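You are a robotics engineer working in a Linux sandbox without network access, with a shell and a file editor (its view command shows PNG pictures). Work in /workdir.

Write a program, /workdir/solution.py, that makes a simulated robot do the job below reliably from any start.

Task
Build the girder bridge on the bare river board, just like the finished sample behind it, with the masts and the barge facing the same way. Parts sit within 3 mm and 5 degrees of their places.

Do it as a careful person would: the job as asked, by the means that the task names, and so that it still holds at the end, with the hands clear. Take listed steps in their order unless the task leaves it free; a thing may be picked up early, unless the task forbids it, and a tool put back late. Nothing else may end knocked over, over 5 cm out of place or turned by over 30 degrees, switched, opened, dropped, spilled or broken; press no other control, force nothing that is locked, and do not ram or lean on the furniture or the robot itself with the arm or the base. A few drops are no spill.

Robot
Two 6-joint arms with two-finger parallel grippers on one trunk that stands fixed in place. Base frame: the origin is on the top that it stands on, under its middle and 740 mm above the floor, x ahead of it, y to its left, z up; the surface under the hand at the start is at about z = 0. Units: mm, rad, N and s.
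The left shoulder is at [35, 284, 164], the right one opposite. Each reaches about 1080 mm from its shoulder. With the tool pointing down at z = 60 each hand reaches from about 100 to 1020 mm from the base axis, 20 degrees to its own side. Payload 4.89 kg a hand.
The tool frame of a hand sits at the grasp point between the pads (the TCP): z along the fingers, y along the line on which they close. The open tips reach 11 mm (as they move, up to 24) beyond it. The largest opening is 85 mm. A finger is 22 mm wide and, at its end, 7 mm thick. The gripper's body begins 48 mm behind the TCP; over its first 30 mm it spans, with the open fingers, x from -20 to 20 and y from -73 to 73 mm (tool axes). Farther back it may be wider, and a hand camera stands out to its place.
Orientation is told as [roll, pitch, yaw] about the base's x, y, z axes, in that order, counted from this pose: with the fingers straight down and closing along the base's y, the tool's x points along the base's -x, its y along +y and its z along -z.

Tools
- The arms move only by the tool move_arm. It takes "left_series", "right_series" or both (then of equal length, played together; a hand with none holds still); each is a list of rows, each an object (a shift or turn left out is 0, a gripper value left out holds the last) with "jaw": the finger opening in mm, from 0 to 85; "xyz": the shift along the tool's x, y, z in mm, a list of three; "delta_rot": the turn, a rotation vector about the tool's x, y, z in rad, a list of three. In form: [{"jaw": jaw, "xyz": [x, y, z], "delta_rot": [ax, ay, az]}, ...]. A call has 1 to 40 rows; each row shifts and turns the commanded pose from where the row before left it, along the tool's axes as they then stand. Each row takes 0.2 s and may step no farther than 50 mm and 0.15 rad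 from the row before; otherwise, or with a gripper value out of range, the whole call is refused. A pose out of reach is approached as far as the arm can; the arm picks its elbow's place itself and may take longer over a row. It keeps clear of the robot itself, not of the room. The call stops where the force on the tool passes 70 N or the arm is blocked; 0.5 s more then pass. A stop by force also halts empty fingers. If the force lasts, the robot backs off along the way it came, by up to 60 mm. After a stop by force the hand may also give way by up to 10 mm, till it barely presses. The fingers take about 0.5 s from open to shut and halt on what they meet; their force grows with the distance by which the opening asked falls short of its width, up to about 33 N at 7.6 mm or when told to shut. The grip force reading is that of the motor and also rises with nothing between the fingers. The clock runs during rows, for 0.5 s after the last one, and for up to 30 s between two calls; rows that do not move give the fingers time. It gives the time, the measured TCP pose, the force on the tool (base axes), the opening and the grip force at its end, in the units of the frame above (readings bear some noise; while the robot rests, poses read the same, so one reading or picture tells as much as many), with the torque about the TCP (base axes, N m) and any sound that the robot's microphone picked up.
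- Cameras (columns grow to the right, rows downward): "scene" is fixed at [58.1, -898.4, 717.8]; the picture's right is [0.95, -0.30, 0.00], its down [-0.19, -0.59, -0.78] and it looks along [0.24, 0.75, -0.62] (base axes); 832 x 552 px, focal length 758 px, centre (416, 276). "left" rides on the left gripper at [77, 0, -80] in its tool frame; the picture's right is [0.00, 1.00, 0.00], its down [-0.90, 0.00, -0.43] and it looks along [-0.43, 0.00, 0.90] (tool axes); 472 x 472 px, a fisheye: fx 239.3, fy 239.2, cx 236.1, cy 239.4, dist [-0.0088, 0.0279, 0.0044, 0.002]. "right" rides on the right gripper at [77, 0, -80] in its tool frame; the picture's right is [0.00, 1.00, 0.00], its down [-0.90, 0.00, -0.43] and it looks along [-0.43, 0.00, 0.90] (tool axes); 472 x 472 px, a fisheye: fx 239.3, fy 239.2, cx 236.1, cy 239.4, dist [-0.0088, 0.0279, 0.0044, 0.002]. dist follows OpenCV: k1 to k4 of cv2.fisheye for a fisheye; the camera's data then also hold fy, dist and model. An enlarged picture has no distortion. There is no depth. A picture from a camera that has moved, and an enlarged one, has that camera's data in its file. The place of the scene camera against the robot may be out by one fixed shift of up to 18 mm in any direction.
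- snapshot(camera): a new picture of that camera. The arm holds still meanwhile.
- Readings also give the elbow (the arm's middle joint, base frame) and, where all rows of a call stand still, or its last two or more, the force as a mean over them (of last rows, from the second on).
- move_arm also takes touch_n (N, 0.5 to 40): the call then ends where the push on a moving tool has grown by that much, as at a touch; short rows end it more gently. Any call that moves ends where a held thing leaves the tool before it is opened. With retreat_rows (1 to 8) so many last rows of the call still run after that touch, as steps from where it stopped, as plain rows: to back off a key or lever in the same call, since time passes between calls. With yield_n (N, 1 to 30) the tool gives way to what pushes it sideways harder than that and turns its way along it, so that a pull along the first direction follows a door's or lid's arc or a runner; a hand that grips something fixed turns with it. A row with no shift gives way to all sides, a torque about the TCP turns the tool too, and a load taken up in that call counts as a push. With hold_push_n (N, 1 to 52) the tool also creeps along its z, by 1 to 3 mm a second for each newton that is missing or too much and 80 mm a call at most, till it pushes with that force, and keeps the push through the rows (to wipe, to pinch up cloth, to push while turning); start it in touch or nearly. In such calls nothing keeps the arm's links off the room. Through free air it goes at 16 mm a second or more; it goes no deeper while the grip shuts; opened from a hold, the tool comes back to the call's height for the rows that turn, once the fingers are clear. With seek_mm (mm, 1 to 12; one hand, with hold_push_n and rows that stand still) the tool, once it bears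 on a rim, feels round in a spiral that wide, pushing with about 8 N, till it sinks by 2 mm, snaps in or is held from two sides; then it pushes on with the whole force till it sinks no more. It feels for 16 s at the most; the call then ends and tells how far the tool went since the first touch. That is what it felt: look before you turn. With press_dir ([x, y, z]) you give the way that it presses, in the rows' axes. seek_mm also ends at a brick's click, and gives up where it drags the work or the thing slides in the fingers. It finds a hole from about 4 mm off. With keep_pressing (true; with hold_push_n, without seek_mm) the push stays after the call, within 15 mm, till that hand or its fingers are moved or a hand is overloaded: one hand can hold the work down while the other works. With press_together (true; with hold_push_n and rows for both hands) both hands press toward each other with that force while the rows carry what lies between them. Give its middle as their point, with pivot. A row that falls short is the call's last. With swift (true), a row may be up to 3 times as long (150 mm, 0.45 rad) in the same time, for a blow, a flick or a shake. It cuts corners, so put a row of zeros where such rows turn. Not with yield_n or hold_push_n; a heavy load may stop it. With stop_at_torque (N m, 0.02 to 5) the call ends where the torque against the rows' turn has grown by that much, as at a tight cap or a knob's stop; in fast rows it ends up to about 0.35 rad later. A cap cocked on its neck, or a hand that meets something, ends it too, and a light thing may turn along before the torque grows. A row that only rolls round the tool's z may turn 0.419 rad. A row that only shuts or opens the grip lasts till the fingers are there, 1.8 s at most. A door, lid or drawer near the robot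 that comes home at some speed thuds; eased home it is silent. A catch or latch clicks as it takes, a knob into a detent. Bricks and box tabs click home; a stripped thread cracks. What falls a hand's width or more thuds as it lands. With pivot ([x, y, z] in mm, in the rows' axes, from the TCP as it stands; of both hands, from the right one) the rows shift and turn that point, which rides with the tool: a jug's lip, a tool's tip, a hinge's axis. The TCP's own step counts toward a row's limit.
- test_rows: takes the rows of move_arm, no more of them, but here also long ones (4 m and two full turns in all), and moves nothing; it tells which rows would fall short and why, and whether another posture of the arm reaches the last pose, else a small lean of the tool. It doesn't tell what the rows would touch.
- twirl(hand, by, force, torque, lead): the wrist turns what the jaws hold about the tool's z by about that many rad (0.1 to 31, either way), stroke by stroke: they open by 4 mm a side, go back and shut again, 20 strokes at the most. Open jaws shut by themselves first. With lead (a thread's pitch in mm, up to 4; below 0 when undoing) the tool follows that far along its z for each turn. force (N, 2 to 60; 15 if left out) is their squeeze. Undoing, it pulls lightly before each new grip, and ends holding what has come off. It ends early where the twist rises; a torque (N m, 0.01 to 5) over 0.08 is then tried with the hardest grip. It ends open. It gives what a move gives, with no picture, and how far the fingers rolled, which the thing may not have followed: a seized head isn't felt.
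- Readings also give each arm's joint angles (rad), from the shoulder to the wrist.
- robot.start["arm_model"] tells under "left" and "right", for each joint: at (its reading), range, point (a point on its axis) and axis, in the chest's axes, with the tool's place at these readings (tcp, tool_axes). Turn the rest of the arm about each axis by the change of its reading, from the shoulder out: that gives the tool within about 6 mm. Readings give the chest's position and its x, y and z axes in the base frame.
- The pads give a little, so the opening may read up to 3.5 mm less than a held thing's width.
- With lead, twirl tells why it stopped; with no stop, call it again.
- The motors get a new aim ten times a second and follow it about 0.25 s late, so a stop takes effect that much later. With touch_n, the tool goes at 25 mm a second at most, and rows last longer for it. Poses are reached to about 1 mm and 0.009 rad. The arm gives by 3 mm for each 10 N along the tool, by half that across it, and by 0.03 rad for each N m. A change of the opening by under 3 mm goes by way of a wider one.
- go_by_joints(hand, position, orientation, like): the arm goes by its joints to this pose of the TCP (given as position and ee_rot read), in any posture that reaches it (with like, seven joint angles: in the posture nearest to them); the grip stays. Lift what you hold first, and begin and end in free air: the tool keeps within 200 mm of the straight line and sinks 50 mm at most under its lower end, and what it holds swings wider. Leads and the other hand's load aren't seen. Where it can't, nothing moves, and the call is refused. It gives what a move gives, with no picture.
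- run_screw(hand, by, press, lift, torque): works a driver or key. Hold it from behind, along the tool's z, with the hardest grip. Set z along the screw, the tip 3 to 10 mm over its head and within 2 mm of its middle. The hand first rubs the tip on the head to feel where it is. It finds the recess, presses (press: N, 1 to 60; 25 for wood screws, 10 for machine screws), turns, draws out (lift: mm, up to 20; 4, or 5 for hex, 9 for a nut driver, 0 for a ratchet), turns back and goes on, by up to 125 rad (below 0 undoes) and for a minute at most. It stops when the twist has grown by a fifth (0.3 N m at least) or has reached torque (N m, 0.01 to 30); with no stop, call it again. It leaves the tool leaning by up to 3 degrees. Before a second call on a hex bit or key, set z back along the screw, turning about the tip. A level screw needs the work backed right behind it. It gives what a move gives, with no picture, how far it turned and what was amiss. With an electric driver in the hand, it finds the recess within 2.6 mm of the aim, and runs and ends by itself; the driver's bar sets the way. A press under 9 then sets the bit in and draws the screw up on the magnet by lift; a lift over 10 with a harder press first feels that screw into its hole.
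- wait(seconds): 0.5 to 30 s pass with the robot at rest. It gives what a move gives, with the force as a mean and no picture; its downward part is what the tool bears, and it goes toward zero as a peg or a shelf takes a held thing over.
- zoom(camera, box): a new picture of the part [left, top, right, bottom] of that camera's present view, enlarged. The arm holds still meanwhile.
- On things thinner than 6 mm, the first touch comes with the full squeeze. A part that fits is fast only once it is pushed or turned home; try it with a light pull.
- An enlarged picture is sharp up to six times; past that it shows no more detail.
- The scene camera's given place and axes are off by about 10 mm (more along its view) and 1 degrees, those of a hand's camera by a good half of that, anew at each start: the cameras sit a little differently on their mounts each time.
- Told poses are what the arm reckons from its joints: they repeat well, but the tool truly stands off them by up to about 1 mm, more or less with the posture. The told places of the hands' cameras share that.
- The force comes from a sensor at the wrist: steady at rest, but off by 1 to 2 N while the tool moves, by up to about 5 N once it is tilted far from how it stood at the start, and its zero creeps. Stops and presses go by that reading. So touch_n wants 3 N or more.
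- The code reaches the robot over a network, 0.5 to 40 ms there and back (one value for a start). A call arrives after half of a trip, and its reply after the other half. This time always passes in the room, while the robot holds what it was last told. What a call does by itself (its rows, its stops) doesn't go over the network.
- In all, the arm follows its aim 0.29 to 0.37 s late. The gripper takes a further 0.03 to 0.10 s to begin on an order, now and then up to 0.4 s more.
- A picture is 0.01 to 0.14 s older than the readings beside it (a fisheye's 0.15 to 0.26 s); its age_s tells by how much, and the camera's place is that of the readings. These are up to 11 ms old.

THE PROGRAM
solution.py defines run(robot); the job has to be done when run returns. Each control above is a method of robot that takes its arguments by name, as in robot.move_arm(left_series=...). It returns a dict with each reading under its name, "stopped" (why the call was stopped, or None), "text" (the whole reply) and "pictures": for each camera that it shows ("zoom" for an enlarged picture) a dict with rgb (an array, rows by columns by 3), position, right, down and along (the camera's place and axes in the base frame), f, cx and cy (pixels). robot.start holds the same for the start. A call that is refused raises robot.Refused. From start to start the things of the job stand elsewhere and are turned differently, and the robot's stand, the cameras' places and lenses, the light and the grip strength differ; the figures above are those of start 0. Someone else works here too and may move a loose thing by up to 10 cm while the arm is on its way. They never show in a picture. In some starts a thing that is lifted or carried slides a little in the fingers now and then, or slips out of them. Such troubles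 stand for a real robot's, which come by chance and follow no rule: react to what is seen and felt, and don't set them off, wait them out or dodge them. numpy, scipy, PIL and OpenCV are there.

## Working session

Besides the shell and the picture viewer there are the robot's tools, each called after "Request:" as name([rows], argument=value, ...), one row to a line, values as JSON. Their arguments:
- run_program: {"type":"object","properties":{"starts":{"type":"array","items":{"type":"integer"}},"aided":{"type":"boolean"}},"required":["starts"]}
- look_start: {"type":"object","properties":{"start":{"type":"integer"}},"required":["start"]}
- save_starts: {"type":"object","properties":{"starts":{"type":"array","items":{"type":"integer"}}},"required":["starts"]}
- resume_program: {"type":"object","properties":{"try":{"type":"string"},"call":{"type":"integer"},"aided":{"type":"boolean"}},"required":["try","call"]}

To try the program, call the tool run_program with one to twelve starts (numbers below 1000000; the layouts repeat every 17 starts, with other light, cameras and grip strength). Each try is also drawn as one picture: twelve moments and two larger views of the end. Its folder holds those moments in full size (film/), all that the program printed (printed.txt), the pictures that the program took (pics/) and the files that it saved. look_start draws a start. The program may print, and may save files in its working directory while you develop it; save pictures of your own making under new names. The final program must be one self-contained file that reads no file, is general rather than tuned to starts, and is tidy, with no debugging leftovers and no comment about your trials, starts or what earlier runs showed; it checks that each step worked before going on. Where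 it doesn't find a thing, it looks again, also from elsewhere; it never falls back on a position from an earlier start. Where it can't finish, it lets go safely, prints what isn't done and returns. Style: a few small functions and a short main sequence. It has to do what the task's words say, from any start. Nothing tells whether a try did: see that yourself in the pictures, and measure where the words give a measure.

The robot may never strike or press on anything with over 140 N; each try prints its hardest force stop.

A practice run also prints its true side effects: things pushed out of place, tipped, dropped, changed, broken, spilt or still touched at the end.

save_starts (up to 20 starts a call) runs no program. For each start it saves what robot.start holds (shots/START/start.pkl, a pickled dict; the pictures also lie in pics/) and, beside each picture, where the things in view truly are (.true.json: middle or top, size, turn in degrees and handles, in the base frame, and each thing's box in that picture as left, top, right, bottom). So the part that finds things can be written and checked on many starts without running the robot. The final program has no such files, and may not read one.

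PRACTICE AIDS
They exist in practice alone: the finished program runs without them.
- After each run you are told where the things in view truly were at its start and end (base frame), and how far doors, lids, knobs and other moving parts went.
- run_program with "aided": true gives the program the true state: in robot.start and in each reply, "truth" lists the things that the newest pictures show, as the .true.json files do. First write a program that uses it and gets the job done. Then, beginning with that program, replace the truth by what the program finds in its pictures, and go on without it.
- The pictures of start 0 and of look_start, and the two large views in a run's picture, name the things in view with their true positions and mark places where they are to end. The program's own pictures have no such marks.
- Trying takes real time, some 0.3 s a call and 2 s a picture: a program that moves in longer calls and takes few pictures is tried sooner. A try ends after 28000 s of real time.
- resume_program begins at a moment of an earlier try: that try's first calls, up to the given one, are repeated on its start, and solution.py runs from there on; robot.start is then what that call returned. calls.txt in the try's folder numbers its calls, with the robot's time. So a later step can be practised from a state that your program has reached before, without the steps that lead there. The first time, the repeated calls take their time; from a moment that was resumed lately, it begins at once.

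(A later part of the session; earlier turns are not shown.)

```bash
cd /workdir/runs; f(){ grep -v "  check\|remeasure\|  bridge\|  load\|stock\|checkpoint\|settled\|  tumbled\|sample\|tuned" $1/log.txt | cut -c1-${2:-230}; }; f 017_start48 | sed -n 15,130p
```

```text
[c262 v73 788s]   down [-0.71  0.   -0.06  0.07  0.35 -0.21] [ 1.  -0.2  0.5] True
[c267 v74 794s]   placed [-0.58 -0.09  0.18  0.01  0.01 -0.09]
[c279 v78 808s] pick barge right (440.3,-150.0,0.0,-27.1) cost 0 lean 0.0
[c286 v80 821s]   found (440.6,-149.9,0.2,-27.0) 0.88
[c293 v81 830s]   grip [-0.01 -0.13 -0.19 -0.02 -0.1  -0.02] 17.9 [ 0.6 -1.2  0.5]
[c296 v81 847s] FORCED DROP barge (182.5,63.2,40.8,90.1)
[c297 v81 848s] TROUBLE the right arm stopped: forced drop
[c349 v95 965s]   locate barge (185.4,60.4,52.6,-89.4 up [-0.07 -0.07 -0.99]) 0.43 (195.2,58.2,12.4,95.4) 0.78 (194.7,58.2,12.4,95.2) 0.79 (195.2,58.3,12.1,95.6) 0.79
[c349 v95 966s] pick barge right (194.7,58.2,12.4,95.2) cost 7.7 lean 0.18
[c356 v97 988s]   found (195.0,58.8,21.2,-84.6 up [-0.01 -0.   -1.  ]) 0.85
[c356 v97 988s] TROUBLE the barge faces another way than it seemed to
[c388 v105 1058s] pick barge right (195.0,58.8,21.2,-84.6 up [-0.01 -0.   -1.  ]) cost 4.79 lean 0.01
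[c394 v107 1074s]   found (194.9,57.8,21.3,-84.8 up [ 0.01  0.01 -1.  ]) 0.87
[c404 v108 1088s]   grip [ 0.43 -0.4   0.1  -0.13  0.36  0.07] 17.9 [ 0.3 -0.2  0.4]
[c404 v108 1089s]   meeting (415.5,-57.5,260.3,118.6 up [-0.76  0.64 -0.  ]) 0
[c415 v110 1149s]   offered [-0.27  0.71 -0.22  0.24 -0.4  -0.  ] 0.72
[c420 v110 1159s]   grip [ 0.27  0.04 -0.14  0.1  -0.37 -0.07] 17.9 [ 2.   2.6 -2.5]
[c423 v110 1167s]   aside (370.0,-119.6,0.0,150.0)
[c431 v111 1216s] TROUBLE the barge is not as it should be in the hand
[c433 v111 1221s]   aside (370.0,-39.6,0.0,120.0)
[c441 v112 1259s]   down [-0.92 -0.42 10.2  -0.11  0.21  0.18] [-0.4 -0.9  0.1] True
[c449 v114 1269s]   lost barge (370.0,-39.6,0.0,120.0)
[c495 v128 1365s]   locate barge (368.3,-34.9,14.5,-58.3 up [-0.16  0.02 -0.99]) 0.68 (367.6,-34.2,15.8,-60.9 up [-0.23 -0.06 -0.97]) 0.83 (367.6,-34.2,15.7,-60.7 up [-0.23 -0.05 -0.97]) 0.82 (376.8,-32.0,8.5,-166.7 up [-0.16 -0.9
[c495 v128 1365s] pick barge left (367.6,-34.2,15.8,-60.9 up [-0.23 -0.06 -0.97]) cost 1.33 lean 0.08
[c502 v130 1388s]   found (367.6,-34.5,16.3,-59.9 up [-0.23  0.   -0.97]) 0.83
[c512 v131 1402s]   grip [-0.26 -0.34  0.41  0.01  0.17  0.33] 17.9 [-0.5 -1.1 -0.5]
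[c512 v131 1403s]   meeting (405.9,-111.2,234.9,-61.4 up [-0.76 -0.64  0.06]) 2
[c521 v133 1453s]   offered [ 0.39  0.65  0.91  0.01  0.18 -0.31] 0.92
[c526 v133 1465s]   grip [ 0.73 -0.23 -0.17 -0.11  0.05 -0.46] 17.9 [ 0.9  1.3 -3.1]
[c529 v133 1473s]   aside (370.0,-40.0,0.0,-90.0)
[c541 v134 1539s]   down [-0.14  0.19 -0.03 -0.02  0.24  0.09] [0.8 0.5 0.2] True
[c558 v139 1562s] pick barge right (369.9,-39.6,0.1,-89.9) cost 0 lean 0.0
[c564 v141 1574s]   found (369.7,-40.7,0.4,-89.8) 0.87
[c572 v142 1586s]   grip [ 0.28  0.43 -0.   -0.14  0.14  0.11] 17.9 [ 0.7 -0.4  0.6]
[c574 v142 1599s] FORCED DROP barge (235.7,21.5,85.3,113.6)
[c575 v142 1600s] TROUBLE the right arm stopped: forced drop
[c627 v156 1713s]   locate barge (238.0,18.8,97.2,106.6 up [-0.06  0.08 -0.99]) 0.34 (336.7,-23.4,8.6,-20.6 up [ 0. -1.  0.]) 0.89 (336.7,-23.4,8.5,-15.9 up [-0.   -1.    0.01]) 0.89 (336.7,-23.4,8.5,-0.1 up [-0. -1.  0.]) 0.89
[c627 v156 1715s] pick barge right (336.7,-23.4,8.5,-15.9 up [-0.   -1.    0.01]) cost 3.2 lean 0.17
[c633 v158 1730s]   found (336.7,-23.6,8.8,2.2 up [-0.   -1.    0.01]) 0.82
[c641 v159 1743s]   grip [-0.34 -0.5  -0.35 -0.33 -0.   -0.23] 19.4 [ 0.7 -0.2  0.7]
[c641 v159 1743s]   meeting (411.7,-56.7,140.9,44.5 up [-0.16 -0.69  0.71]) 2
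[c650 v161 1791s]   offered [-0.98 -0.77  0.18 -0.3  -0.07 -0.38] 0.98
[c655 v161 1803s]   grip [ 0.14 -0.19 -0.14 -0.11  0.37  0.3 ] 17.9 [ 1.   0.  -1.7]
[c658 v161 1810s]   aside (370.0,-119.7,0.0,30.0)
[c670 v162 1854s]   down [-0.14 -0.26  0.2   0.07  0.14 -0.3 ] [-0.8 -1.   0.4] True
[c687 v167 1875s] pick barge left (370.0,-120.2,0.4,29.7) cost 0 lean 0.0
[c693 v169 1883s]   found (370.6,-119.8,0.1,29.7) 0.84
[c700 v170 1892s]   grip [-0.23 -0.08 -0.84 -0.16  0.32 -0.21] 17.9 [ 0.1 -1.2 -0.4]
[c702 v170 1901s] FORCED DROP barge (193.8,65.6,38.9,86.1)
[c703 v170 1902s] TROUBLE the left arm stopped: forced drop
[c751 v184 1993s]   locate barge (187.8,65.7,48.5,-97.1 up [ 0.11  0.14 -0.98]) 0.34 (228.5,74.7,12.4,74.4) 0.80 (228.5,74.7,12.4,74.4) 0.80 (226.9,75.4,23.0,-104.5 up [-0.08  0.35 -0.93]) 0.70
[c751 v184 1993s] pick barge left (228.5,74.7,12.4,74.4) cost 4.08 lean 0.02
[c758 v186 2009s]   found (228.2,74.3,20.9,-105.8 up [ 0.01 -0.   -1.  ]) 0.91
[c758 v186 2009s] TROUBLE the barge faces another way than it seemed to
[c788 v194 2058s] pick barge left (228.2,74.3,20.9,-105.8 up [ 0.01 -0.   -1.  ]) cost 4.54 lean 0.01
[c794 v196 2066s]   found (228.3,74.9,21.0,-105.8 up [-0.01 -0.01 -1.  ]) 0.92
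[c801 v197 2074s]   grip [-0.34  0.54 -0.71 -0.06  0.02  0.07] 17.9 [ 0.2 -1.4 -1.1]
[c801 v197 2074s]   draw out [-63.75  12.68   2.  ]
[c802 v197 2082s]   meeting (405.4,-41.6,272.6,-61.4 up [-1. -0.  0.]) 1
[c811 v199 2120s]   offered [-0.67  0.43 -0.56 -0.17  0.15 -0.08] 0.69
[c819 v199 2137s]   grip [ 0.62  0.02 -0.47  0.4  -0.53  0.13] 17.9 [ 0.4  3.2 -1.6]
[c822 v199 2145s]   aside (370.0,-120.1,0.0,-60.0)
[c834 v200 2199s]   down [-0.44 -0.09 10.01  0.01 -0.32 -0.2 ] [ 1.7 -0.2  1.4] True
[c842 v202 2207s]   lost barge (370.0,-120.1,0.0,-60.0)
[c842 v202 2207s] TROUBLE the barge does not stand where it was put
[c893 v216 2346s]   locate barge (372.3,-125.1,15.2,119.9 up [-0.2   0.01 -0.98]) 0.79 (372.7,-125.8,15.2,120.0 up [-0.23  0.01 -0.97]) 0.85 (372.7,-125.8,15.2,120.0 up [-0.23  0.01 -0.97]) 0.85 (374.6,-122.3,11.8,125.9 up [-0.06 
[c893 v216 2347s] pick barge right (372.7,-125.8,15.2,120.0 up [-0.23  0.01 -0.97]) cost 2.17 lean 0.29
[c899 v218 2361s]   found (372.5,-125.4,16.0,119.9 up [-0.23  0.01 -0.97]) 0.85
[c906 v219 2371s]   grip [ 0.06 -0.46  0.22 -0.07 -0.22  0.32] 17.9 [1.3 0.1 0.6]
[c906 v219 2371s]   meeting (415.1,-122.3,215.1,118.6 up [-0.74 -0.64  0.19]) 2
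[c915 v221 2433s]   offered [ 0.61  1.06  0.27 -0.08  0.03 -0.22] 0.96
[c920 v221 2447s]   grip [ 0.2  -0.34  0.34  0.04  0.11  0.06] 17.9 [ 2.2  1.8 -2.6]
[c923 v221 2456s]   aside (330.0,-34.0,0.0,90.0)
[c933 v222 2513s]   down [-0.    0.12  0.14  0.18  0.09  0.15] [ 0.3 -1.  -0.1] True
[c950 v227 2539s] pick barge left (330.2,-33.9,0.0,90.1) cost 0 lean 0.0
[c956 v229 2549s]   found (330.2,-34.1,-0.0,90.1) 0.82
[c966 v230 2565s]   grip [-0.04  0.08  0.12 -0.13  0.26 -0.15] 17.9 [ 0.4 -1.2 -0.3]
[c975 v232 2605s]   down [ 0.27  0.33  0.17  0.06 -0.23 -0.09] [ 0.2 -0.4 -0.1] True
[c980 v233 2612s]   placed [ 0.74  0.3   0.14 -0.   -0.01 -0.28]
[c992 v237 2636s] pick deck left (449.0,-256.3,0.0,161.7) cost 1 lean 0.0
[c998 v239 2646s]   found (448.9,-256.4,0.4,161.7) 0.95
[c1005 v240 2658s]   grip [-0.16  0.35 -0.12 -0.17  0.    0.11] 58.1 [ 0.1 -1.2 -0.6]
[c1013 v242 2701s]   down [-0.17  0.14 -0.2  -0.08  0.08 -0.07] [ 0.7 -0.4 -0.2] True
[c1018 v243 2708s]   placed [ 0.47  0.16  0.24  0.06 -0.02 -0.08]
[c1030 v247 2728s] pick deck left (416.0,267.1,0.0,4.4) cost 0 lean 0.0
[c1036 v249 2742s]   found (415.5,267.1,0.2,4.4) 0.93
[c1045 v250 2757s]   grip [ 0.43  0.37 -0.16 -0.13  0.02  0.24] 58.1 [ 0.2 -0.8 -0.6]
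[c1047 v250 2770s] FORCED DROP deck (258.0,105.4,82.2,-67.5)
[c1048 v250 2772s] TROUBLE the left arm stopped: forced drop
[c1096 v264 2903s]   locate deck (262.4,108.2,90.8,112.1 up [ 0.05 -0.03 -1.  ]) 0.35 (286.8,129.3,6.6,115.0 up [0.04 0.12 0.99]) 0.97 (286.8,129.3,6.6,-65.0 up [-0.04 -0.13  0.99]) 0.97 (286.8,129.3,6.6,115.0 up [0.04 0.13 0.99])
[c1096 v264 2904s] pick deck left (286.8,129.3,6.6,115.0 up [0.04 0.12 0.99]) cost 4.02 lean 0.13
[c1102 v266 2932s]   found (288.0,129.6,16.7,-65.0 up [ 0.04 -0.13 -0.99]) 0.99
[c1102 v266 2932s] TROUBLE the deck faces another way than it seemed to
[c1132 v274 2984s] pick deck left (288.0,129.6,16.7,-65.0 up [ 0.04 -0.13 -0.99]) cost 4.05 lean 0.14
[c1138 v276 2995s]   found (287.8,129.6,16.9,-65.0 up [ 0.04 -0.13 -0.99]) 0.99
[c1146 v277 3007s]   grip [-0.69  0.2  -0.02  0.07 -0.2  -0.29] 58.1 [ 0.5 -0.5  0. ]
[c1146 v277 3007s]   meeting (405.9,-176.7,206.0,-61.4 up [-1. -0. -0.]) 0
[c1155 v279 3047s]   offered [-0.35 -0.03 -0.61 -0.19  0.18  0.01] 0.31
[c1161 v279 3059s]   grip [ 0.07 -0.18 -0.3   0.06  0.01  0.12] 58.1 [ 1.4  2.8 -2.8]
[c1164 v279 3064s]   aside (370.0,-114.1,0.0,-60.0)
[c1172 v280 3102s] TROUBLE the deck is not as it should be in the hand
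[c1174 v280 3107s]   aside (410.0,-194.1,0.0,-60.0)
[c1231 v295 3252s]   locate deck (411.3,-193.4,16.8,120.2 up [-0. -0. -1.]) 0.99 (411.3,-193.4,16.8,-59.8 up [ 0.  0. -1.]) 0.99 (411.3,-193.4,16.8,120.2 up [-0. -0. -1.]) 0.99 (411.3,-193.4,16.8,120.2 up [-0. -0. -1.]) 0.99
[c1231 v295 3252s] pick deck right (411.3,-193.4,16.8,120.2 up [-0. -0. -1.]) cost 1.01 lean 0.0
[c1238 v297 3293s]   found (411.2,-194.0,17.2,120.1 up [ 0.   -0.01 -1.  ]) 0.98
```

```bash
cd /workdir/runs; f(){ grep -v "  check\|remeasure\|  bridge\|  load\|stock\|checkpoint\|settled\|  tumbled\|sample\|tuned\|>> test" $1/log.txt | cut -c1-${2:-200}; }; f 017_start49 | sed -n 1,75p; echo;  f 017_start55 | sed -n 1,70p
```

```text
[c0 v0 0s] MODE tip ['girder', 'abutment', 'girder', 'pier', 'barge']
[c164 v48 533s] pick barge right (553.2,-108.9,0.0,-99.3) cost 4.5 lean 0.3
[c170 v50 563s]   found (553.3,-108.8,0.5,-98.8) 0.85
[c178 v51 577s]   grip [ 0.1   0.55  1.15 -0.1   0.2  -0.33] 18.4 [ 0.  -0.1 -0.3]
[c181 v51 595s] FORCED TIP barge (516.3,-393.2,47.1,179.1 up [ 0.18 -0.93  0.33])
[c184 v51 603s] TROUBLE forced tip
[c234 v65 725s]   locate barge (529.2,-447.8,66.4,-21.5 up [ 0.31  0.9  -0.3 ]) 0.29 (501.2,-392.4,-0.1,-169.8) 0.85 (683.2,-584.3,27.9,3.2 up [-1.    0.04 -0.05]) 0.35 (679.7,-585.0,27.4,-10.6 up [-0
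[c234 v65 725s] pick pier right (536.7,-16.3,0.0,167.9) cost 0 lean 0.0
[c240 v67 739s]   found (536.9,-15.7,0.7,167.8) 0.85
[c247 v68 748s]   grip [-0.23  0.13 -0.69  0.11  0.13 -0.05] 56.1 [0.2 1.5 2.2]
[c250 v68 761s] FORCED TIP pier (513.6,-226.6,57.2,68.9 up [0.5  0.74 0.45])
[c253 v68 765s] TROUBLE forced tip
[c304 v82 871s]   locate pier (526.5,-269.4,80.9,69.0 up [0.53 0.68 0.51]) 0.33 (501.3,-192.1,14.2,177.6 up [1. 0. 0.]) 0.92 (501.1,-193.9,19.5,-3.0 up [-0.97 -0.23  0.01]) 0.60 (545.3,-193.9,13.9,-2.
[c304 v82 872s] pick pier right (501.3,-192.1,14.2,177.6 up [1. 0. 0.]) cost 0.02 lean 0.0
[c310 v84 892s]   found (501.2,-191.9,14.0,177.5 up [1.   0.   0.01]) 0.92
[c317 v85 903s]   grip [-0.19 -0.4  -0.33 -0.03 -0.06 -0.37] 56.1 [ 0.4  1.3 -0.6]
[c317 v85 904s]   meeting (409.4,1.9,111.0,-90.0 up [ 0.71 -0.04  0.71]) 1
[c325 v87 937s]   offered [ 0.43 -0.32  0.25 -0.02 -0.03  0.03] 0.97
[c331 v87 950s]   grip [ 0.04 -0.1  -0.33 -0.03  0.16 -0.11] 27.9 [ 1.9  0.6 -1.5]
[c334 v87 956s]   aside (450.0,160.3,0.0,-90.0)
[c345 v88 999s]   down [-0.23  0.47  0.02 -0.02 -0.21  0.16] [0.8 0.  0. ] True
[c353 v90 1009s] pick girder left (310.0,285.7,0.0,-75.2) cost 0 lean 0.0
[c359 v92 1018s]   found (310.1,285.9,0.2,-75.2) 0.86
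[c369 v93 1033s]   grip [ 0.16  0.12 -0.28  0.33  0.05  0.22] 6.8 [ 0.3 -0.4  0. ]
[c371 v93 1043s] FORCED TIP girder (289.1,282.8,86.1,-93.6 up [-0.27 -0.9   0.35])
[c374 v93 1048s] TROUBLE forced tip
[c423 v107 1221s]   locate girder (323.5,255.5,101.7,89.4 up [0.29 0.89 0.34]) 0.31 (296.8,276.5,4.9,64.3 up [-0.   -1.   -0.02]) 0.85
[c423 v107 1222s] pick girder left (296.8,276.5,4.9,64.3 up [-0.   -1.   -0.02]) cost 3.59 lean 0.02
[c429 v109 1253s]   found (296.7,276.2,4.7,70.8 up [ 0.   -1.   -0.02]) 0.88
[c436 v110 1264s]   grip [-0.13  0.11 -0.33  0.11  0.42 -0.03] 61.9 [ 1.3 -1.  -0.3]
[c436 v110 1264s]   meeting (401.2,38.1,109.8,-148.7 up [-0.04 -0.71  0.71]) 1
[c438 v110 1268s]   >> stopped in row 9 (left hand): the held thing left the tool; the commanded pose is now the measured one 844.3
[c438 v110 1268s] TROUBLE the left arm stopped: stopped in row 9 (left hand): the held thing left the tool; the commanded pose is now the measured one
[c487 v124 1418s]   locate girder (302.0,261.0,89.7,-139.5 up [ 0.03 -1.    0.07]) 0.33 (284.8,268.0,4.9,64.0 up [ 0.   -1.   -0.02]) 0.85
[c487 v124 1420s] pick girder left (284.8,268.0,4.9,64.0 up [ 0.   -1.   -0.02]) cost 4.84 lean 0.02
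[c493 v126 1455s]   found (285.1,268.4,5.0,61.7 up [ 0.   -1.   -0.02]) 0.85
[c503 v127 1469s]   grip [-0.08 -0.08 -0.83 -0.05 -0.03  0.02] 61.9 [ 0.   0.  -0.2]
[c503 v127 1469s]   meeting (401.1,38.1,109.2,-149.3 up [-0.04 -0.71  0.71]) 1
[c511 v129 1504s]   offered [-0.23  0.34  0.29  0.35  0.09  0.11] 0.86
[c517 v129 1516s]   grip [ 0.51  0.03 -0.11  0.1  -0.1  -0.19] 6.8 [-1.3 -0.4  1. ]
[c520 v129 1522s]   aside (210.0,-160.2,0.0,-60.0)
[c531 v130 1571s]   down [-0.65  0.55  0.73  0.08 -0.09 -0.13] [0.1 1.1 1. ] True
[c539 v132 1582s] pick abutment left (134.7,-212.3,0.0,-102.0) cost 0 lean 0.0
[c551 v134 1617s]   found (134.2,-212.4,0.1,-102.1) 0.86
[c559 v135 1629s]   grip [-0.24  0.42 -0.79 -0.16 -0.16  0.04] 56.1 [ 1.  -0.3 -0.1]
[c562 v135 1652s] FORCED TIP abutment (217.3,407.0,97.0,-87.1 up [-0.86 -0.17  0.49])
[c565 v135 1658s] TROUBLE forced tip
[c608 v147 1749s]   lost brace (189.5,289.9,0.0,171.5)
[c608 v147 1771s]   locate abutment (226.7,317.6,142.9,89.5 up [-0.9   0.17 -0.4 ]) 0.38 (170.0,290.5,32.0,-45.6 up [ 1.   -0.02  0.01]) 0.69 (136.1,332.2,49.5,-42.1 up [-0.09  1.    0.  ]) 0.54 (139.
[c628 v153 1840s]   locate abutment (235.8,315.3,148.2,-85.0 up [ 0.83 -0.24 -0.5 ]) 0.31 (205.7,302.6,65.1,-166.6 up [-0.81  0.58  0.06]) 0.53 (172.2,281.8,83.4,10.0 up [-0.18  0.79 -0.59]) 0.50 (179
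[c643 v156 1899s]   locate abutment (236.3,316.4,151.5,93.7 up [-0.77  0.26 -0.58]) 0.31 (135.6,332.4,28.0,57.1 up [0.   1.   0.01]) 0.89 (170.2,289.8,34.2,-45.7 up [ 1.   -0.04 -0.03]) 0.64 (134.3,29
[c662 v160 1959s]   locate brace (190.2,285.5,-1.6,177.0 up [ 0.03 -0.06  1.  ]) 0.33 (191.9,258.9,-0.5,5.4) 0.94 (191.9,258.9,-0.5,-174.6) 0.94 (191.9,258.9,-0.5,5.4) 0.94 (191.9,258.9,-0.5,-174.6) 0
[c662 v160 1959s] pick abutment left (135.6,332.4,28.0,57.1 up [0.   1.   0.01]) cost 3.97 lean 0.87
[c668 v162 1970s]   found (135.5,332.3,27.5,40.2 up [-0.  1.  0.]) 0.91
[c678 v163 1984s]   grip [-0.21 -0.63 -0.66  0.01 -0.13 -0.04] 47.9 [ 0.4 -0.8 -1.4]
[c678 v163 1985s]   aside (210.0,119.8,0.0,90.0)
[c684 v164 2011s]   down [-0.15  0.08 -0.04  0.08  0.12  0.28] [-1.7 -0.6  0.9] True
[c692 v166 2020s] pick girder left (413.2,-291.3,0.0,122.0) cost 0 lean 0.0
[c698 v168 2029s]   found (413.1,-290.9,-0.1,122.1) 0.83
[c705 v169 2038s]   grip [ 0.04  0.34 -0.06 -0.06  0.07 -0.16] 6.8 [ 0.5 -1.1  2.5]
[c707 v169 2041s]   >> stopped in row 8 (left hand): the held thing left the tool; the commanded pose is now the measured one 1478.3
[c707 v169 2041s] TROUBLE the left arm stopped: stopped in row 8 (left hand): the held thing left the tool; the commanded pose is now the measured one
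[c762 v183 2170s]   locate girder (423.7,-306.2,31.8,-36.9 up [ 0.17 -0.01  0.99]) 0.32 (414.0,-290.7,0.2,122.2) 0.82 (414.0,-290.7,0.2,122.2) 0.82 (405.2,-276.6,-0.1,122.2) 0.58 (410.5,-285.2,0.0,122

[c0 v0 0s] MODE tip ['mast', 'brace', 'pier', 'barge', 'abutment']
[c160 v47 497s] pick abutment right (579.9,-323.1,0.0,-25.0) cost 1 lean 0.0
[c166 v49 529s]   found (578.8,-322.7,0.6,-25.3) 0.86
[c176 v50 546s]   grip [ 0.1  -0.09 -0.24  0.17  0.18  0.25] 48.0 [-0.4  0.5  3.2]
[c179 v50 566s] FORCED TIP abutment (144.4,-254.8,42.3,7.5 up [-0.33 -0.83  0.46])
[c182 v50 572s] TROUBLE forced tip
[c234 v64 752s]   locate abutment (192.2,-178.0,89.0,-170.0 up [-0.31  0.86 -0.41]) 0.30 (169.2,-220.1,30.2,-10.7 up [ 0.13 -0.99  0.04]) 0.48 (161.5,-180.5,49.7,62.3 up [ 0.95 -0.01 -0.3 ]) 0.49 (153
[c254 v70 847s]   locate abutment (168.0,-217.7,59.9,0.4 up [-0.33 -0.81  0.48]) 0.32 (174.6,-216.2,49.4,-82.3 up [ 0.06 -0.97 -0.23]) 0.42 (174.3,-210.7,47.3,38.8 up [ 0.15  0.98 -0.11]) 0.43 (137.4,
[c276 v76 933s]   locate abutment (195.7,-175.5,92.5,12.8 up [ 0.36 -0.78 -0.51]) 0.30 (135.6,-233.7,27.9,-148.2 up [ 0. -1. -0.]) 0.82 (156.0,-194.8,27.6,33.9 up [0. 1. 0.]) 0.63 (135.6,-233.7,27.9,-
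[c276 v76 933s] pick abutment right (135.6,-233.7,27.9,-148.2 up [ 0. -1. -0.]) cost 4.7 lean 1.05
[c282 v78 962s]   found (135.5,-233.3,27.3,-56.2 up [ 0. -1.  0.]) 0.85
[c289 v79 973s]   grip [ 0.59 -0.25 -0.44 -0.02  0.04 -0.27] 48.0 [-3.2  1.   3.4]
[c289 v79 974s]   aside (210.0,-220.4,0.0,180.0)
[c296 v80 1005s]   down [-0.43 -0.6   0.5   0.11  0.04 -0.16] [-0.9  1.1  0.4] True
[c304 v82 1016s] pick barge right (543.6,-237.1,0.0,-50.6) cost 0 lean 0.0
[c311 v84 1031s]   found (542.6,-236.4,-0.0,-50.7) 0.72
[c322 v85 1047s]   grip [ 0.45 -0.35 -0.53  0.1  -0.28  0.18] 18.0 [-0.2  0.8 -0.1]
[c325 v85 1068s] FORCED TIP barge (185.9,-493.3,84.0,163.4 up [ 0.42 -0.86  0.29])
[c328 v85 1073s] TROUBLE forced tip
[c376 v98 1203s]   locate barge (221.1,-533.0,103.7,-1.2 up [ 0.37  0.85 -0.38]) 0.26 (137.4,-436.5,-0.6,-164.1) 0.78 (139.9,-436.8,4.8,-163.8 up [ 0.1  -0.57 -0.82]) 0.57 (139.4,-446.3,8.3,-162.4 up 
[c376 v98 1203s] pick pier right (452.5,-354.6,0.0,13.7) cost 0 lean 0.0
[c382 v100 1220s]   found (451.4,-353.9,0.4,13.7) 0.84
[c389 v101 1229s]   grip [ 0.4  -0.1   0.23  0.13 -0.03 -0.36] 55.9 [-0.1  0.5  0.1]
[c391 v101 1241s] FORCED TIP pier (504.5,-392.4,96.9,60.4 up [ 0.81 -0.45  0.37])
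[c394 v101 1245s] TROUBLE forced tip
[c444 v115 1350s]   locate pier (473.9,-428.4,112.7,57.7 up [ 0.87 -0.35  0.35]) 0.25 (463.7,-396.4,27.9,85.3 up [ 0.  1. -0.]) 0.87 (456.0,-410.1,12.0,-30.7) 0.62 (449.0,-419.5,11.7,149.0) 0.59
[c444 v115 1350s] pick pier right (463.7,-396.4,27.9,85.3 up [ 0.  1. -0.]) cost 1.19 lean 0.17
[c450 v117 1362s]   found (463.1,-396.3,27.9,104.6 up [ 0.  1. -0.]) 0.86
[c457 v118 1371s]   grip [-0.08  0.03  0.29 -0.07  0.04 -0.17] 28.1 [-0.7  0.2  0.1]
[c457 v118 1372s]   meeting (270.6,-30.2,153.7,177.4 up [-0.04  0.77  0.64]) 0
[c466 v120 1412s]   offered [-0.35 -0.98 -0.52  0.41  0.47  0.26] 0.95
[c476 v120 1431s]   grip [ 0.38  0.33  0.38 -0.3  -0.32 -0.1 ] 55.9 [-1.3 -1.7 -0.1]
[c479 v120 1439s]   aside (210.0,-140.3,0.0,90.0)
[c491 v121 1487s]   down [-0.64  0.19 -0.33  0.01  0.01  0.02] [-0.4 -0.2  1.4] True
[c499 v123 1496s] pick brace left (460.4,338.0,0.0,36.8) cost 0 lean 0.0
[c506 v125 1511s]   found (460.2,338.2,-0.2,36.8) 0.99
[c514 v126 1523s]   grip [ 0.15  0.26 -0.33 -0.14 -0.05 -0.09] 58.0 [-0.5 -0.6  0. ]
[c516 v126 1531s] FORCED TIP brace (425.9,276.5,60.6,74.2 up [-0.49  0.78  0.38])
[c519 v126 1536s] TROUBLE forced tip
[c581 v140 1676s]   locate brace (457.6,307.8,82.2,75.4 up [-0.48  0.79  0.37]) 0.33 (416.6,250.4,-0.6,111.3) 0.92 (416.6,250.4,-0.6,-68.7) 0.92 (416.6,250.4,-0.6,111.3) 0.92 (416.6,250.4,-0.6,-68.7) 
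[c581 v140 1676s] pick mast left (523.8,18.5,0.0,-82.5) cost 0 lean 0.0
[c587 v142 1693s]   found (523.6,18.8,-0.2,97.5) 0.89
[c587 v142 1693s] TROUBLE the mast faces another way than it seemed to
```

```bash
cd /workdir/runs; f(){ grep -v "  check\|remeasure\|  bridge\|  load\|stock\|checkpoint\|settled\|  tumbled\|sample\|tuned\|>> test\|  found\|  grip\|  down" $1/log.txt | cut -c1-${2:-200}; }; f 017_start50 | sed -n 1,60p; echo;  f 017_start51 | sed -n 5,50p
```

```text
[c0 v0 0s] MODE drop ['brace', 'girder', 'mast', 'barge', 'girder']
[c173 v51 582s] pick pier right (176.0,161.2,0.0,122.9) cost 0 lean 0.0
[c201 v57 649s]   placed [-0.08 -0.08  0.41  0.   -0.01 -0.13]
[c213 v61 670s] pick abutment right (498.2,-448.3,0.0,-126.5) cost 0 lean 0.0
[c238 v67 736s]   placed [ 0.17 -0.3   0.5  -0.    0.02  0.28]
[c247 v70 751s] pick abutment right (214.5,348.1,0.0,-35.8) cost 0 lean 0.0
[c279 v76 834s]   placed [-0.22  0.37  0.45 -0.01  0.02  0.12]
[c288 v79 844s] pick barge right (542.5,-18.8,0.0,-63.4) cost 0 lean 0.0
[c320 v85 913s]   placed [0.13 0.33 0.21 0.01 0.   0.02]
[c329 v88 926s] pick deck right (456.1,-61.8,0.0,96.9) cost 0 lean 0.0
[c346 v91 954s]   >> stopped in row 12 (right hand): the held thing left the tool; the commanded pose is now the measured one 590.0
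[c346 v91 954s] TROUBLE the right arm stopped: stopped in row 12 (right hand): the held thing left the tool; the commanded pose is now the measured one
[c397 v105 1072s]   locate deck (390.9,-64.4,91.7,-90.2 up [ 0.01 -0.02 -1.  ]) 0.48 (429.0,-60.6,-0.1,89.7) 0.94 (429.0,-60.6,-0.1,89.7) 0.94 (429.0,-60.6,-0.1,-90.3) 0.94 (429.0,-60.6,-0.1,-90.3) 0.
[c407 v108 1101s] pick deck right (554.8,292.0,0.0,28.0) cost 0 lean 0.0
[c423 v111 1136s]   >> stopped in row 40 (right hand): the held thing left the tool; the commanded pose is now the measured one 737.0
[c423 v111 1136s] TROUBLE the right arm stopped: stopped in row 40 (right hand): the held thing left the tool; the commanded pose is now the measured one
[c455 v119 1201s]   lost deck (429.0,-60.6,0.0,89.7)
[c474 v125 1279s]   locate deck (415.2,-45.3,28.2,59.7) 0.55 (429.1,-60.9,10.0,-90.2 up [ 0. -0. -1.]) 0.61 (429.1,-60.9,10.0,89.8 up [-0.  0. -1.]) 0.61 (429.0,-60.9,10.2,89.8 up [-0.01 -0.01 -1.  ])
[c493 v131 1380s]   locate deck (415.8,-45.5,27.1,59.3 up [-0.05 -0.    1.  ]) 0.56 (418.9,-37.6,17.5,-121.2) 0.92 (418.9,-37.6,17.5,58.8) 0.92 (419.0,-37.7,17.6,58.7) 0.90
[c512 v137 1455s]   locate deck (429.0,-60.7,0.1,89.7) 0.88 (429.0,-60.7,0.1,89.7) 0.88 (429.0,-60.7,0.1,-90.3) 0.88 (429.0,-60.7,0.1,-90.3) 0.88 (447.3,-60.4,1.0,91.8 up [ 0.01 -0.06  1.  ]) 0.50
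[c512 v137 1455s] pick deck right (418.9,-37.6,17.5,58.8) cost 3.54 lean 0.01
[c525 v140 1490s]   aside (530.0,239.8,0.0,60.0)
[c551 v147 1547s] pick deck right (531.3,240.5,0.5,60.3) cost 0 lean 0.0
[c580 v153 1617s]   placed [-0.13  0.44  0.59  0.03  0.02 -0.16]
[c580 v153 1619s] pick brace right (462.0,-233.7,0.0,93.1) cost 0 lean 0.0
[c596 v156 1647s]   aside (530.0,-280.0,0.0,90.0)
[c611 v159 1675s] pick mast right (533.9,109.6,0.0,-129.6) cost 0 lean 0.0
[c626 v162 1700s]   aside (530.0,40.0,0.0,-120.0)
[c641 v165 1732s] pick mast right (529.7,39.7,0.4,-120.3) cost 0 lean 0.0
[c654 v168 1752s]   aside (530.0,-40.0,0.0,-150.0)
[c671 v171 1788s] pick mast right (530.2,-40.1,0.3,-150.1) cost 0 lean 0.0
[c685 v174 1814s]   aside (530.0,-120.0,0.0,-150.0)
[c702 v177 1847s] pick mast right (530.3,-120.2,0.2,-150.3) cost 0 lean 0.0
[c716 v180 1865s]   aside (450.0,-200.0,0.0,-150.0)
[c730 v183 1892s] pick mast right (449.4,-199.2,0.6,-149.9) cost 0 lean 0.0
[c746 v186 1916s]   aside (370.0,-240.0,0.0,-150.0)
[c760 v189 1945s] pick mast right (370.5,-239.9,0.3,-150.2) cost 0 lean 0.0
[c773 v192 1964s]   aside (290.0,-240.0,0.0,-150.0)
[c790 v195 1994s] pick mast right (454.0,148.7,0.0,66.6) cost 0 lean 0.0
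[c803 v198 2014s]   aside (490.0,80.0,0.0,60.0)
[c818 v201 2041s] pick mast right (491.5,80.6,0.3,60.0) cost 0 lean 0.0
[c831 v204 2063s]   aside (530.0,-0.0,0.0,60.0)
[c845 v207 2087s] pick mast right (529.8,-0.2,-0.0,60.1) cost 0 lean 0.0
[c861 v210 2106s]   aside (530.0,-80.0,0.0,60.0)
[c875 v213 2129s] pick mast right (530.1,-80.1,0.2,60.3) cost 0 lean 0.0
[c890 v216 2151s]   aside (490.0,-160.0,0.0,60.0)
[c904 v219 2179s] pick mast right (490.8,-159.5,0.2,59.8) cost 0 lean 0.0
[c917 v222 2196s]   aside (450.0,-240.0,0.0,60.0)
[c932 v225 2222s] pick mast right (451.3,-240.3,0.2,60.5) cost 0 lean 0.0
[c945 v228 2240s]   aside (370.0,-240.0,0.0,60.0)
[c947 v228 2244s]   >> stopped in row 12 (right hand): the held thing left the tool; the commanded pose is now the measured one 1604.4
[c947 v228 2244s] TROUBLE the right arm stopped: stopped in row 12 (right hand): the held thing left the tool; the commanded pose is now the measured one
[c999 v242 2390s]   locate mast (369.8,-237.9,122.9,-178.7 up [-0.06  0.01 -1.  ]) 0.40 (411.0,-236.3,0.1,60.6) 0.80 (378.6,-89.9,40.5,-98.9 up [-0.03  0.96  0.27]) 0.48 (304.7,-2.3,64.7,5.8 up [0.01 
[c999 v242 2391s] pick mast right (411.0,-236.3,0.0,60.6) cost 0 lean 0.0
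[c1014 v245 2435s]   aside (410.0,-320.4,0.0,60.0)
[c1031 v248 2475s] pick mast right (289.6,-239.6,-0.2,-149.7) cost 0 lean 0.0
[c1048 v251 2507s]   aside (370.0,-240.4,0.0,-150.0)
[c1063 v254 2544s] pick mast right (370.2,-241.0,0.4,-149.8) cost 0 lean 0.0
[c1076 v257 2565s]   aside (290.0,-240.4,0.0,-150.0)
[c1090 v260 2596s] pick mast right (290.4,-240.2,0.2,-149.8) cost 0 lean 0.0

[c232 v65 551s]   placed [0.02 0.05 0.21 0.01 0.01 0.2 ]
[c241 v68 570s] pick abutment right (388.1,295.2,0.0,-8.4) cost 0 lean 0.0
[c272 v74 663s]   placed [-0.04 -0.31  0.27  0.    0.01  0.07]
[c284 v78 680s] pick barge right (485.1,-286.5,0.0,97.4) cost 1 lean 0.0
[c302 v81 715s] FORCED DROP barge (231.1,13.2,42.6,90.2)
[c303 v81 716s] TROUBLE the right arm stopped: forced drop
[c355 v95 830s]   locate barge (229.4,12.4,52.3,90.4 up [ 0.01 -0.11 -0.99]) 0.40 (248.6,14.2,12.2,91.1) 0.77 (249.0,14.2,11.9,91.2) 0.76 (248.5,14.2,12.2,91.1) 0.77
[c355 v95 838s] pick barge right (248.6,14.2,12.2,91.1) cost 4.77 lean 0.0
[c362 v97 855s] TROUBLE the barge faces another way than it seemed to
[c394 v105 913s] pick barge right (248.6,14.2,21.3,-88.8 up [-0.01 -0.01 -1.  ]) cost 4.79 lean 0.01
[c408 v108 937s] TROUBLE the right arm stopped: stopped in row 6 (right hand): the force on the tool changed by as much as was asked; the commanded pose now lies on the row's line, as far along as the
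[c440 v116 1009s] pick barge right (248.9,14.3,21.7,-88.9 up [-0.   -0.03 -1.  ]) cost 4.86 lean 0.03
[c451 v119 1033s] TROUBLE the right arm stopped: stopped in row 6 (right hand): the force on the tool changed by as much as was asked; the commanded pose now lies on the row's line, as far along as th
[c483 v127 1115s] pick barge right (248.2,13.7,21.7,-89.0 up [ 0.01  0.02 -1.  ]) cost 5.33 lean 0.02
[c494 v130 1141s] TROUBLE the right arm stopped: stopped in row 6 (right hand): the force on the tool changed by as much as was asked; the commanded pose now lies on the row's line, as far along as th
[c526 v138 1216s] pick barge right (248.3,13.7,21.4,-88.9 up [ 0.01 -0.   -1.  ]) cost 5.55 lean 0.01
[c532 v140 1232s] TROUBLE the barge faces another way than it seemed to
[c564 v148 1297s] pick barge right (248.3,13.9,12.6,91.1) cost 4.78 lean 0.01
[c570 v150 1311s] TROUBLE the barge faces another way than it seemed to
[c602 v158 1376s] pick barge right (248.3,13.8,21.5,-88.9 up [ 0.01  0.   -1.  ]) cost 6.28 lean 0.01
[c608 v160 1389s] TROUBLE the barge faces another way than it seemed to
[c640 v168 1450s] pick barge right (248.4,14.0,12.5,91.2) cost 4.01 lean 0.0
[c653 v171 1478s] TROUBLE the right arm stopped: stopped in row 8 (right hand): the force on the tool changed by as much as was asked; the commanded pose now lies on the row's line, as far along as th
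```

```bash
cd /workdir/runs; f(){ grep -v "  check\|remeasure\|  bridge\|  load\|stock\|checkpoint\|settled\|  tumbled\|sample\|tuned\|>> test\|  grip\|  down\|placed" $1/log.txt | cut -c1-${2:-200}; }; f 017_start52 | grep -A7 "FORCED" | head -70; echo;  f 017_start53 | sed -n 10,75p
```

```text
[c302 v83 886s] FORCED DROP barge (328.9,58.0,34.1,109.5)
[c303 v83 888s] TROUBLE the right arm stopped: forced drop
[c355 v97 1015s]   locate barge (327.9,57.5,46.2,107.7 up [ 0.06 -0.06 -1.  ]) 0.29 (403.1,42.3,7.0,129.5 up [0.2  0.2  0.96]) 0.74 (403.1,42.3,7.0,129.5 up [0.2  0.2  0.96]) 0.75 (403.1,42.4,7.0,129.
[c374 v103 1072s]   locate barge (327.0,58.1,44.3,107.9 up [-0.01 -0.01 -1.  ]) 0.31 (402.5,42.1,7.5,130.0 up [0.19 0.26 0.95]) 0.82 (402.6,42.3,7.4,130.0 up [0.2  0.24 0.95]) 0.80 (402.6,42.4,7.4,129
[c374 v103 1073s] pick barge right (402.5,42.1,7.5,130.0 up [0.19 0.26 0.95]) cost 5.87 lean 0.22
[c380 v105 1089s]   found (402.6,42.0,7.6,130.1 up [0.2  0.25 0.95]) 0.81
[c387 v106 1100s]   aside (490.0,39.6,0.0,120.0)
[c412 v112 1149s] pick barge right (489.9,40.1,0.3,120.1) cost 1 lean 0.0
--
[c469 v125 1259s] FORCED DROP deck (420.0,-94.3,30.1,89.3)
[c470 v125 1261s] TROUBLE the right arm stopped: forced drop
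[c521 v139 1381s]   locate deck (420.6,-97.9,43.4,-90.9 up [ 0.01  0.02 -1.  ]) 0.38 (491.9,-140.2,-0.4,88.8) 0.94 (491.9,-140.2,-0.4,88.8) 0.94 (491.9,-140.2,-0.4,-91.2) 0.94 (491.9,-140.2,-0.4,88.8)
[c530 v142 1404s] pick deck right (491.9,-140.2,0.0,88.8) cost 0 lean 0.0
[c536 v144 1414s]   found (491.7,-139.6,-0.3,88.9) 0.92
[c568 v151 1489s] pick deck right (449.0,175.3,0.0,98.4) cost 6.5 lean 0.3
[c575 v153 1497s]   found (449.6,174.9,0.3,98.3) 0.93
[c606 v160 1585s] pick girder right (415.6,-279.5,0.0,90.2) cost 0 lean 0.0
--
[c702 v183 1829s] FORCED DROP girder (359.9,76.5,98.9,90.1)
[c703 v183 1830s] TROUBLE the right arm stopped: forced drop
[c755 v197 1958s]   locate girder (360.9,75.2,157.9,90.2 up [-0.    0.02 -1.  ]) 0.42 (359.9,75.3,66.0,90.0) 0.79 (360.0,89.6,65.9,89.9) 0.55
[c773 v201 2006s] pick girder left (230.3,-289.4,0.0,-98.5) cost 0 lean 0.0
[c779 v203 2015s]   found (230.2,-289.3,-0.6,-98.4) 0.84
[c789 v204 2043s] FORCED DROP girder (297.0,84.6,137.2,-90.6)
[c790 v204 2045s] TROUBLE the left arm stopped: forced drop
[c838 v218 2170s]   locate girder (300.6,83.4,196.9,90.3 up [-0.   -0.01 -1.  ]) 0.40 (290.1,95.0,23.3,-90.6 up [ 0.16 -0.    0.99]) 0.82 (290.2,104.1,21.7,-90.7 up [ 0.16 -0.    0.99]) 0.61
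[c838 v218 2171s] pick girder left (290.1,95.0,23.3,-90.6 up [ 0.16 -0.    0.99]) cost 2.65 lean 0.16
[c845 v220 2196s]   found (290.1,94.8,23.7,-90.6 up [0.16 0.   0.99]) 0.81
[c852 v221 2210s]   aside (210.0,120.8,0.0,-90.0)
[c875 v227 2251s] pick girder left (210.6,120.8,-0.4,-90.3) cost 0 lean 0.0
[c881 v229 2259s]   found (210.5,120.8,-0.2,-90.3) 0.85
--
[c1055 v274 2747s] FORCED DROP mast (393.2,-131.1,96.7,-92.6)
[c1056 v274 2748s] TROUBLE the left arm stopped: forced drop
[c1104 v288 2924s]   locate mast (392.9,-130.3,96.0,0.3 up [ 0.05 -0.01  1.  ]) 0.38 (406.2,-116.1,-0.7,-94.2) 0.82 (406.2,-116.1,-0.7,-94.1) 0.82 (406.2,-116.1,-0.7,-93.9) 0.82 (413.0,-117.2,5.5,44.0
[c1116 v292 2958s] pick mast left (564.5,96.5,0.0,94.8) cost 0 lean 0.0
[c1122 v294 2969s]   found (564.5,96.4,-0.1,95.2) 0.88
[c1158 v302 3051s] pick mast left (406.2,-116.1,0.0,-94.2) cost 0 lean 0.0
[c1164 v304 3064s]   found (406.8,-116.5,-0.3,-93.9) 0.9

[c313 v86 885s]   locate abutment (421.2,125.5,104.5,-62.8 up [-0.04  0.01 -1.  ]) 0.28 (458.0,101.0,0.3,153.8) 0.88 (458.0,101.0,0.3,153.8) 0.88 (446.0,76.6,28.8,-25.3 up [-0.    1.   -0.05]) 0.55 (4
[c323 v89 918s] pick abutment right (458.0,101.0,0.0,153.8) cost 0 lean 0.0
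[c329 v91 928s]   found (458.1,101.3,0.1,153.8) 0.82
[c363 v99 1004s] pick barge right (480.7,-187.3,0.0,-66.4) cost 0 lean 0.0
[c370 v101 1016s]   found (480.9,-187.0,0.5,-66.8) 0.83
[c379 v102 1040s] FORCED DROP barge (363.2,54.1,40.8,131.9)
[c380 v102 1042s] TROUBLE the right arm stopped: forced drop
[c432 v116 1168s]   locate barge (364.3,50.8,51.6,132.4 up [ 0.04  0.02 -1.  ]) 0.26 (401.5,43.6,7.7,137.7 up [0.23 0.18 0.96]) 0.75 (401.5,43.7,7.7,137.7 up [0.24 0.17 0.96]) 0.75 (401.6,43.6,7.7,137
[c451 v122 1225s]   locate barge (367.1,51.4,52.4,132.3 up [-0.01  0.01 -1.  ]) 0.24 (612.4,62.4,51.1,-90.3 up [ 0.01  0.75 -0.66]) 0.69 (616.5,65.7,47.6,88.0 up [ 0.04  0.61 -0.79]) 0.57 (612.4,62.4,
[c470 v128 1281s]   locate barge (364.8,51.3,49.7,137.2 up [-0.05 -0.02 -1.  ]) 0.31 (401.9,43.3,7.9,137.6 up [0.22 0.17 0.96]) 0.74 (402.1,43.4,7.9,137.4 up [0.22 0.15 0.96]) 0.73 (401.9,43.6,7.9,137
[c490 v134 1334s]   locate barge (366.0,53.5,50.9,136.0 up [-0.02 -0.07 -1.  ]) 0.28 (401.7,43.6,7.6,137.8 up [0.22 0.2  0.96]) 0.71 (400.3,40.2,13.8,-63.8 up [ 0.14  0.89 -0.43]) 0.59 (401.7,43.6,7.6
[c509 v140 1389s]   locate barge (362.3,48.7,47.8,-54.7 up [ 0.07  0.03 -1.  ]) 0.26 (401.2,43.7,7.8,137.9 up [0.23 0.18 0.96]) 0.73 (401.2,43.2,14.7,-50.6 up [ 0.19  0.36 -0.91]) 0.58 (401.7,45.1,7.0
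[c509 v140 1390s] pick barge right (401.5,43.6,7.7,137.7 up [0.23 0.18 0.96]) cost 5.95 lean 0.24
[c515 v142 1406s]   found (401.5,43.1,8.3,138.4 up [0.23 0.22 0.95]) 0.79
[c525 v143 1420s]   aside (450.0,119.6,0.0,120.0)
[c548 v149 1466s] pick barge right (449.7,119.9,0.5,120.3) cost 0 lean 0.0
[c554 v151 1475s]   found (449.8,120.3,0.4,120.2) 0.82
[c586 v159 1531s] pick deck right (524.9,-328.7,0.0,145.6) cost 0 lean 0.0
[c592 v161 1540s]   found (524.6,-327.9,0.8,145.5) 0.93
[c601 v162 1562s] FORCED DROP deck (357.8,-79.9,91.3,94.5)
[c602 v162 1563s] TROUBLE the right arm stopped: forced drop
[c653 v176 1694s]   locate deck (362.3,-80.7,101.7,-88.9 up [-0.04 -0.05 -1.  ]) 0.36 (407.2,-85.5,7.3,-90.0 up [ 0.   -0.25  0.97]) 0.91 (407.2,-85.5,7.3,89.9 up [-0.    0.25  0.97]) 0.91 (407.2,-85.
[c653 v176 1694s] pick deck right (407.2,-85.5,7.3,89.9 up [-0.    0.25  0.97]) cost 4.01 lean 0.25
[c659 v178 1723s]   found (409.7,-84.9,17.6,-90.1 up [-0.   -0.26 -0.97]) 0.95
[c659 v178 1723s] TROUBLE the deck faces another way than it seemed to
[c691 v186 1786s] pick deck right (409.7,-84.9,17.6,-90.1 up [-0.   -0.26 -0.97]) cost 4.55 lean 0.26
[c697 v188 1796s]   found (407.2,-84.8,8.0,89.9 up [-0.    0.26  0.97]) 0.94
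[c697 v188 1796s] TROUBLE the deck faces another way than it seemed to
[c729 v196 1857s] pick deck right (407.2,-84.8,8.0,89.9 up [-0.    0.26  0.97]) cost 4.04 lean 0.26
[c735 v198 1869s]   found (407.2,-85.5,7.9,89.9 up [0.   0.25 0.97]) 0.95
[c743 v199 1881s]   aside (490.0,-80.4,0.0,90.0)
[c769 v205 1923s] pick deck right (586.6,282.2,0.0,162.8) cost 0 lean 0.0
[c776 v207 1931s]   found (587.4,282.6,0.6,162.8) 0.97
[c805 v214 1997s] pick deck right (490.1,-80.1,0.6,89.9) cost 0 lean 0.0
[c811 v216 2005s]   found (490.3,-79.4,0.9,89.8) 0.92
[c820 v217 2022s] FORCED DROP deck (335.1,74.8,85.3,90.1)
[c821 v217 2024s] TROUBLE the right arm stopped: forced drop
[c873 v231 2146s]   locate deck (335.2,73.0,96.7,-90.1 up [ 0.   -0.06 -1.  ]) 0.39 (398.5,72.4,9.4,90.0 up [-0.    0.3   0.95]) 0.92 (398.5,72.4,9.4,-90.0 up [ 0.   -0.3   0.95]) 0.92 (398.5,72.4,9.4
[c873 v231 2146s] pick deck right (398.5,72.4,9.4,-90.0 up [ 0.   -0.3   0.95]) cost 4.74 lean 0.31
[c879 v233 2173s]   found (401.7,72.1,19.5,90.0 up [ 0.    0.31 -0.95]) 0.96
[c879 v233 2173s] TROUBLE the deck faces another way than it seemed to
[c911 v241 2230s] pick deck right (401.7,72.1,19.5,90.0 up [ 0.    0.31 -0.95]) cost 4.75 lean 0.31
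[c917 v243 2243s]   found (401.7,72.3,18.9,90.1 up [-0.01  0.3  -0.95]) 0.91
[c927 v244 2256s]   meeting (484.1,-58.0,251.9,118.6 up [-0.76  0.64 -0.  ]) 1
[c929 v244 2259s]   >> stopped in row 8 (right hand): the held thing left the tool; the commanded pose is now the measured one 1687.7
[c929 v244 2259s] TROUBLE the right arm stopped: stopped in row 8 (right hand): the held thing left the tool; the commanded pose is now the measured one
[c981 v258 2399s]   locate deck (403.6,64.5,80.5,89.5 up [ 0.01  0.28 -0.96]) 0.42 (396.2,70.3,9.8,-90.0 up [-0.   -0.32  0.95]) 0.91 (396.2,70.3,9.8,90.0 up [0.   0.32 0.95]) 0.91 (396.2,70.3,9.8,-89
[c981 v258 2399s] pick deck right (396.2,70.3,9.8,-89.9 up [-0.   -0.32  0.95]) cost 4.82 lean 0.33
[c988 v260 2438s]   found (399.4,70.9,19.8,89.9 up [ 0.    0.33 -0.94]) 0.94
[c988 v260 2438s] TROUBLE the deck faces another way than it seemed to
[c1020 v268 2511s] pick deck right (399.4,70.9,19.8,89.9 up [ 0.    0.33 -0.94]) cost 6.11 lean 0.34
[c1026 v270 2529s]   found (399.6,69.9,20.0,90.0 up [-0.    0.33 -0.94]) 0.94
[c1034 v271 2544s]   meeting (484.1,-57.9,260.8,118.6 up [-0.76  0.64  0.  ]) 0
[c1043 v273 2601s]   offered [-0.19 -0.22 -0.07  0.19 -0.1   0.01] 0.31
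[c1052 v273 2620s]   aside (490.0,-160.4,0.0,120.0)
[c1060 v274 2666s] TROUBLE the deck is not as it should be in the hand
[c1062 v274 2672s]   aside (490.0,-80.4,0.0,120.0)
[c1116 v289 2847s]   locate deck (490.4,-81.1,17.6,-60.0 up [-0.  0. -1.]) 0.94 (490.4,-81.1,17.6,-60.0 up [-0.  0. -1.]) 0.94 (490.4,-81.1,17.6,120.0 up [ 0. -0. -1.]) 0.94 (490.4,-81.1,17.6,-60.0 up
[c1116 v289 2847s] pick deck left (490.4,-81.1,17.6,-60.0 up [-0.  0. -1.]) cost 1.25 lean 0.0
[c1122 v291 2880s]   found (490.3,-80.9,17.6,-60.0 up [ 0. -0. -1.]) 0.93
[c1131 v292 2892s]   meeting (204.1,167.1,304.9,-118.6 up [-0.76 -0.64  0.  ]) 0
[c1141 v294 2949s]   offered [-0.37 -0.    0.25 -0.26 -0.33  0.04] 0.97
[c1148 v294 2964s]   aside (490.0,-0.4,0.0,-120.0)
[c1176 v300 3033s] pick deck right (489.3,0.1,0.3,-120.4) cost 0 lean 0.0
[c1182 v302 3041s]   found (489.5,0.2,0.7,-120.4) 0.91
[c1211 v309 3104s] pick girder right (313.4,-291.7,0.0,-105.0) cost 0 lean 0.0
```

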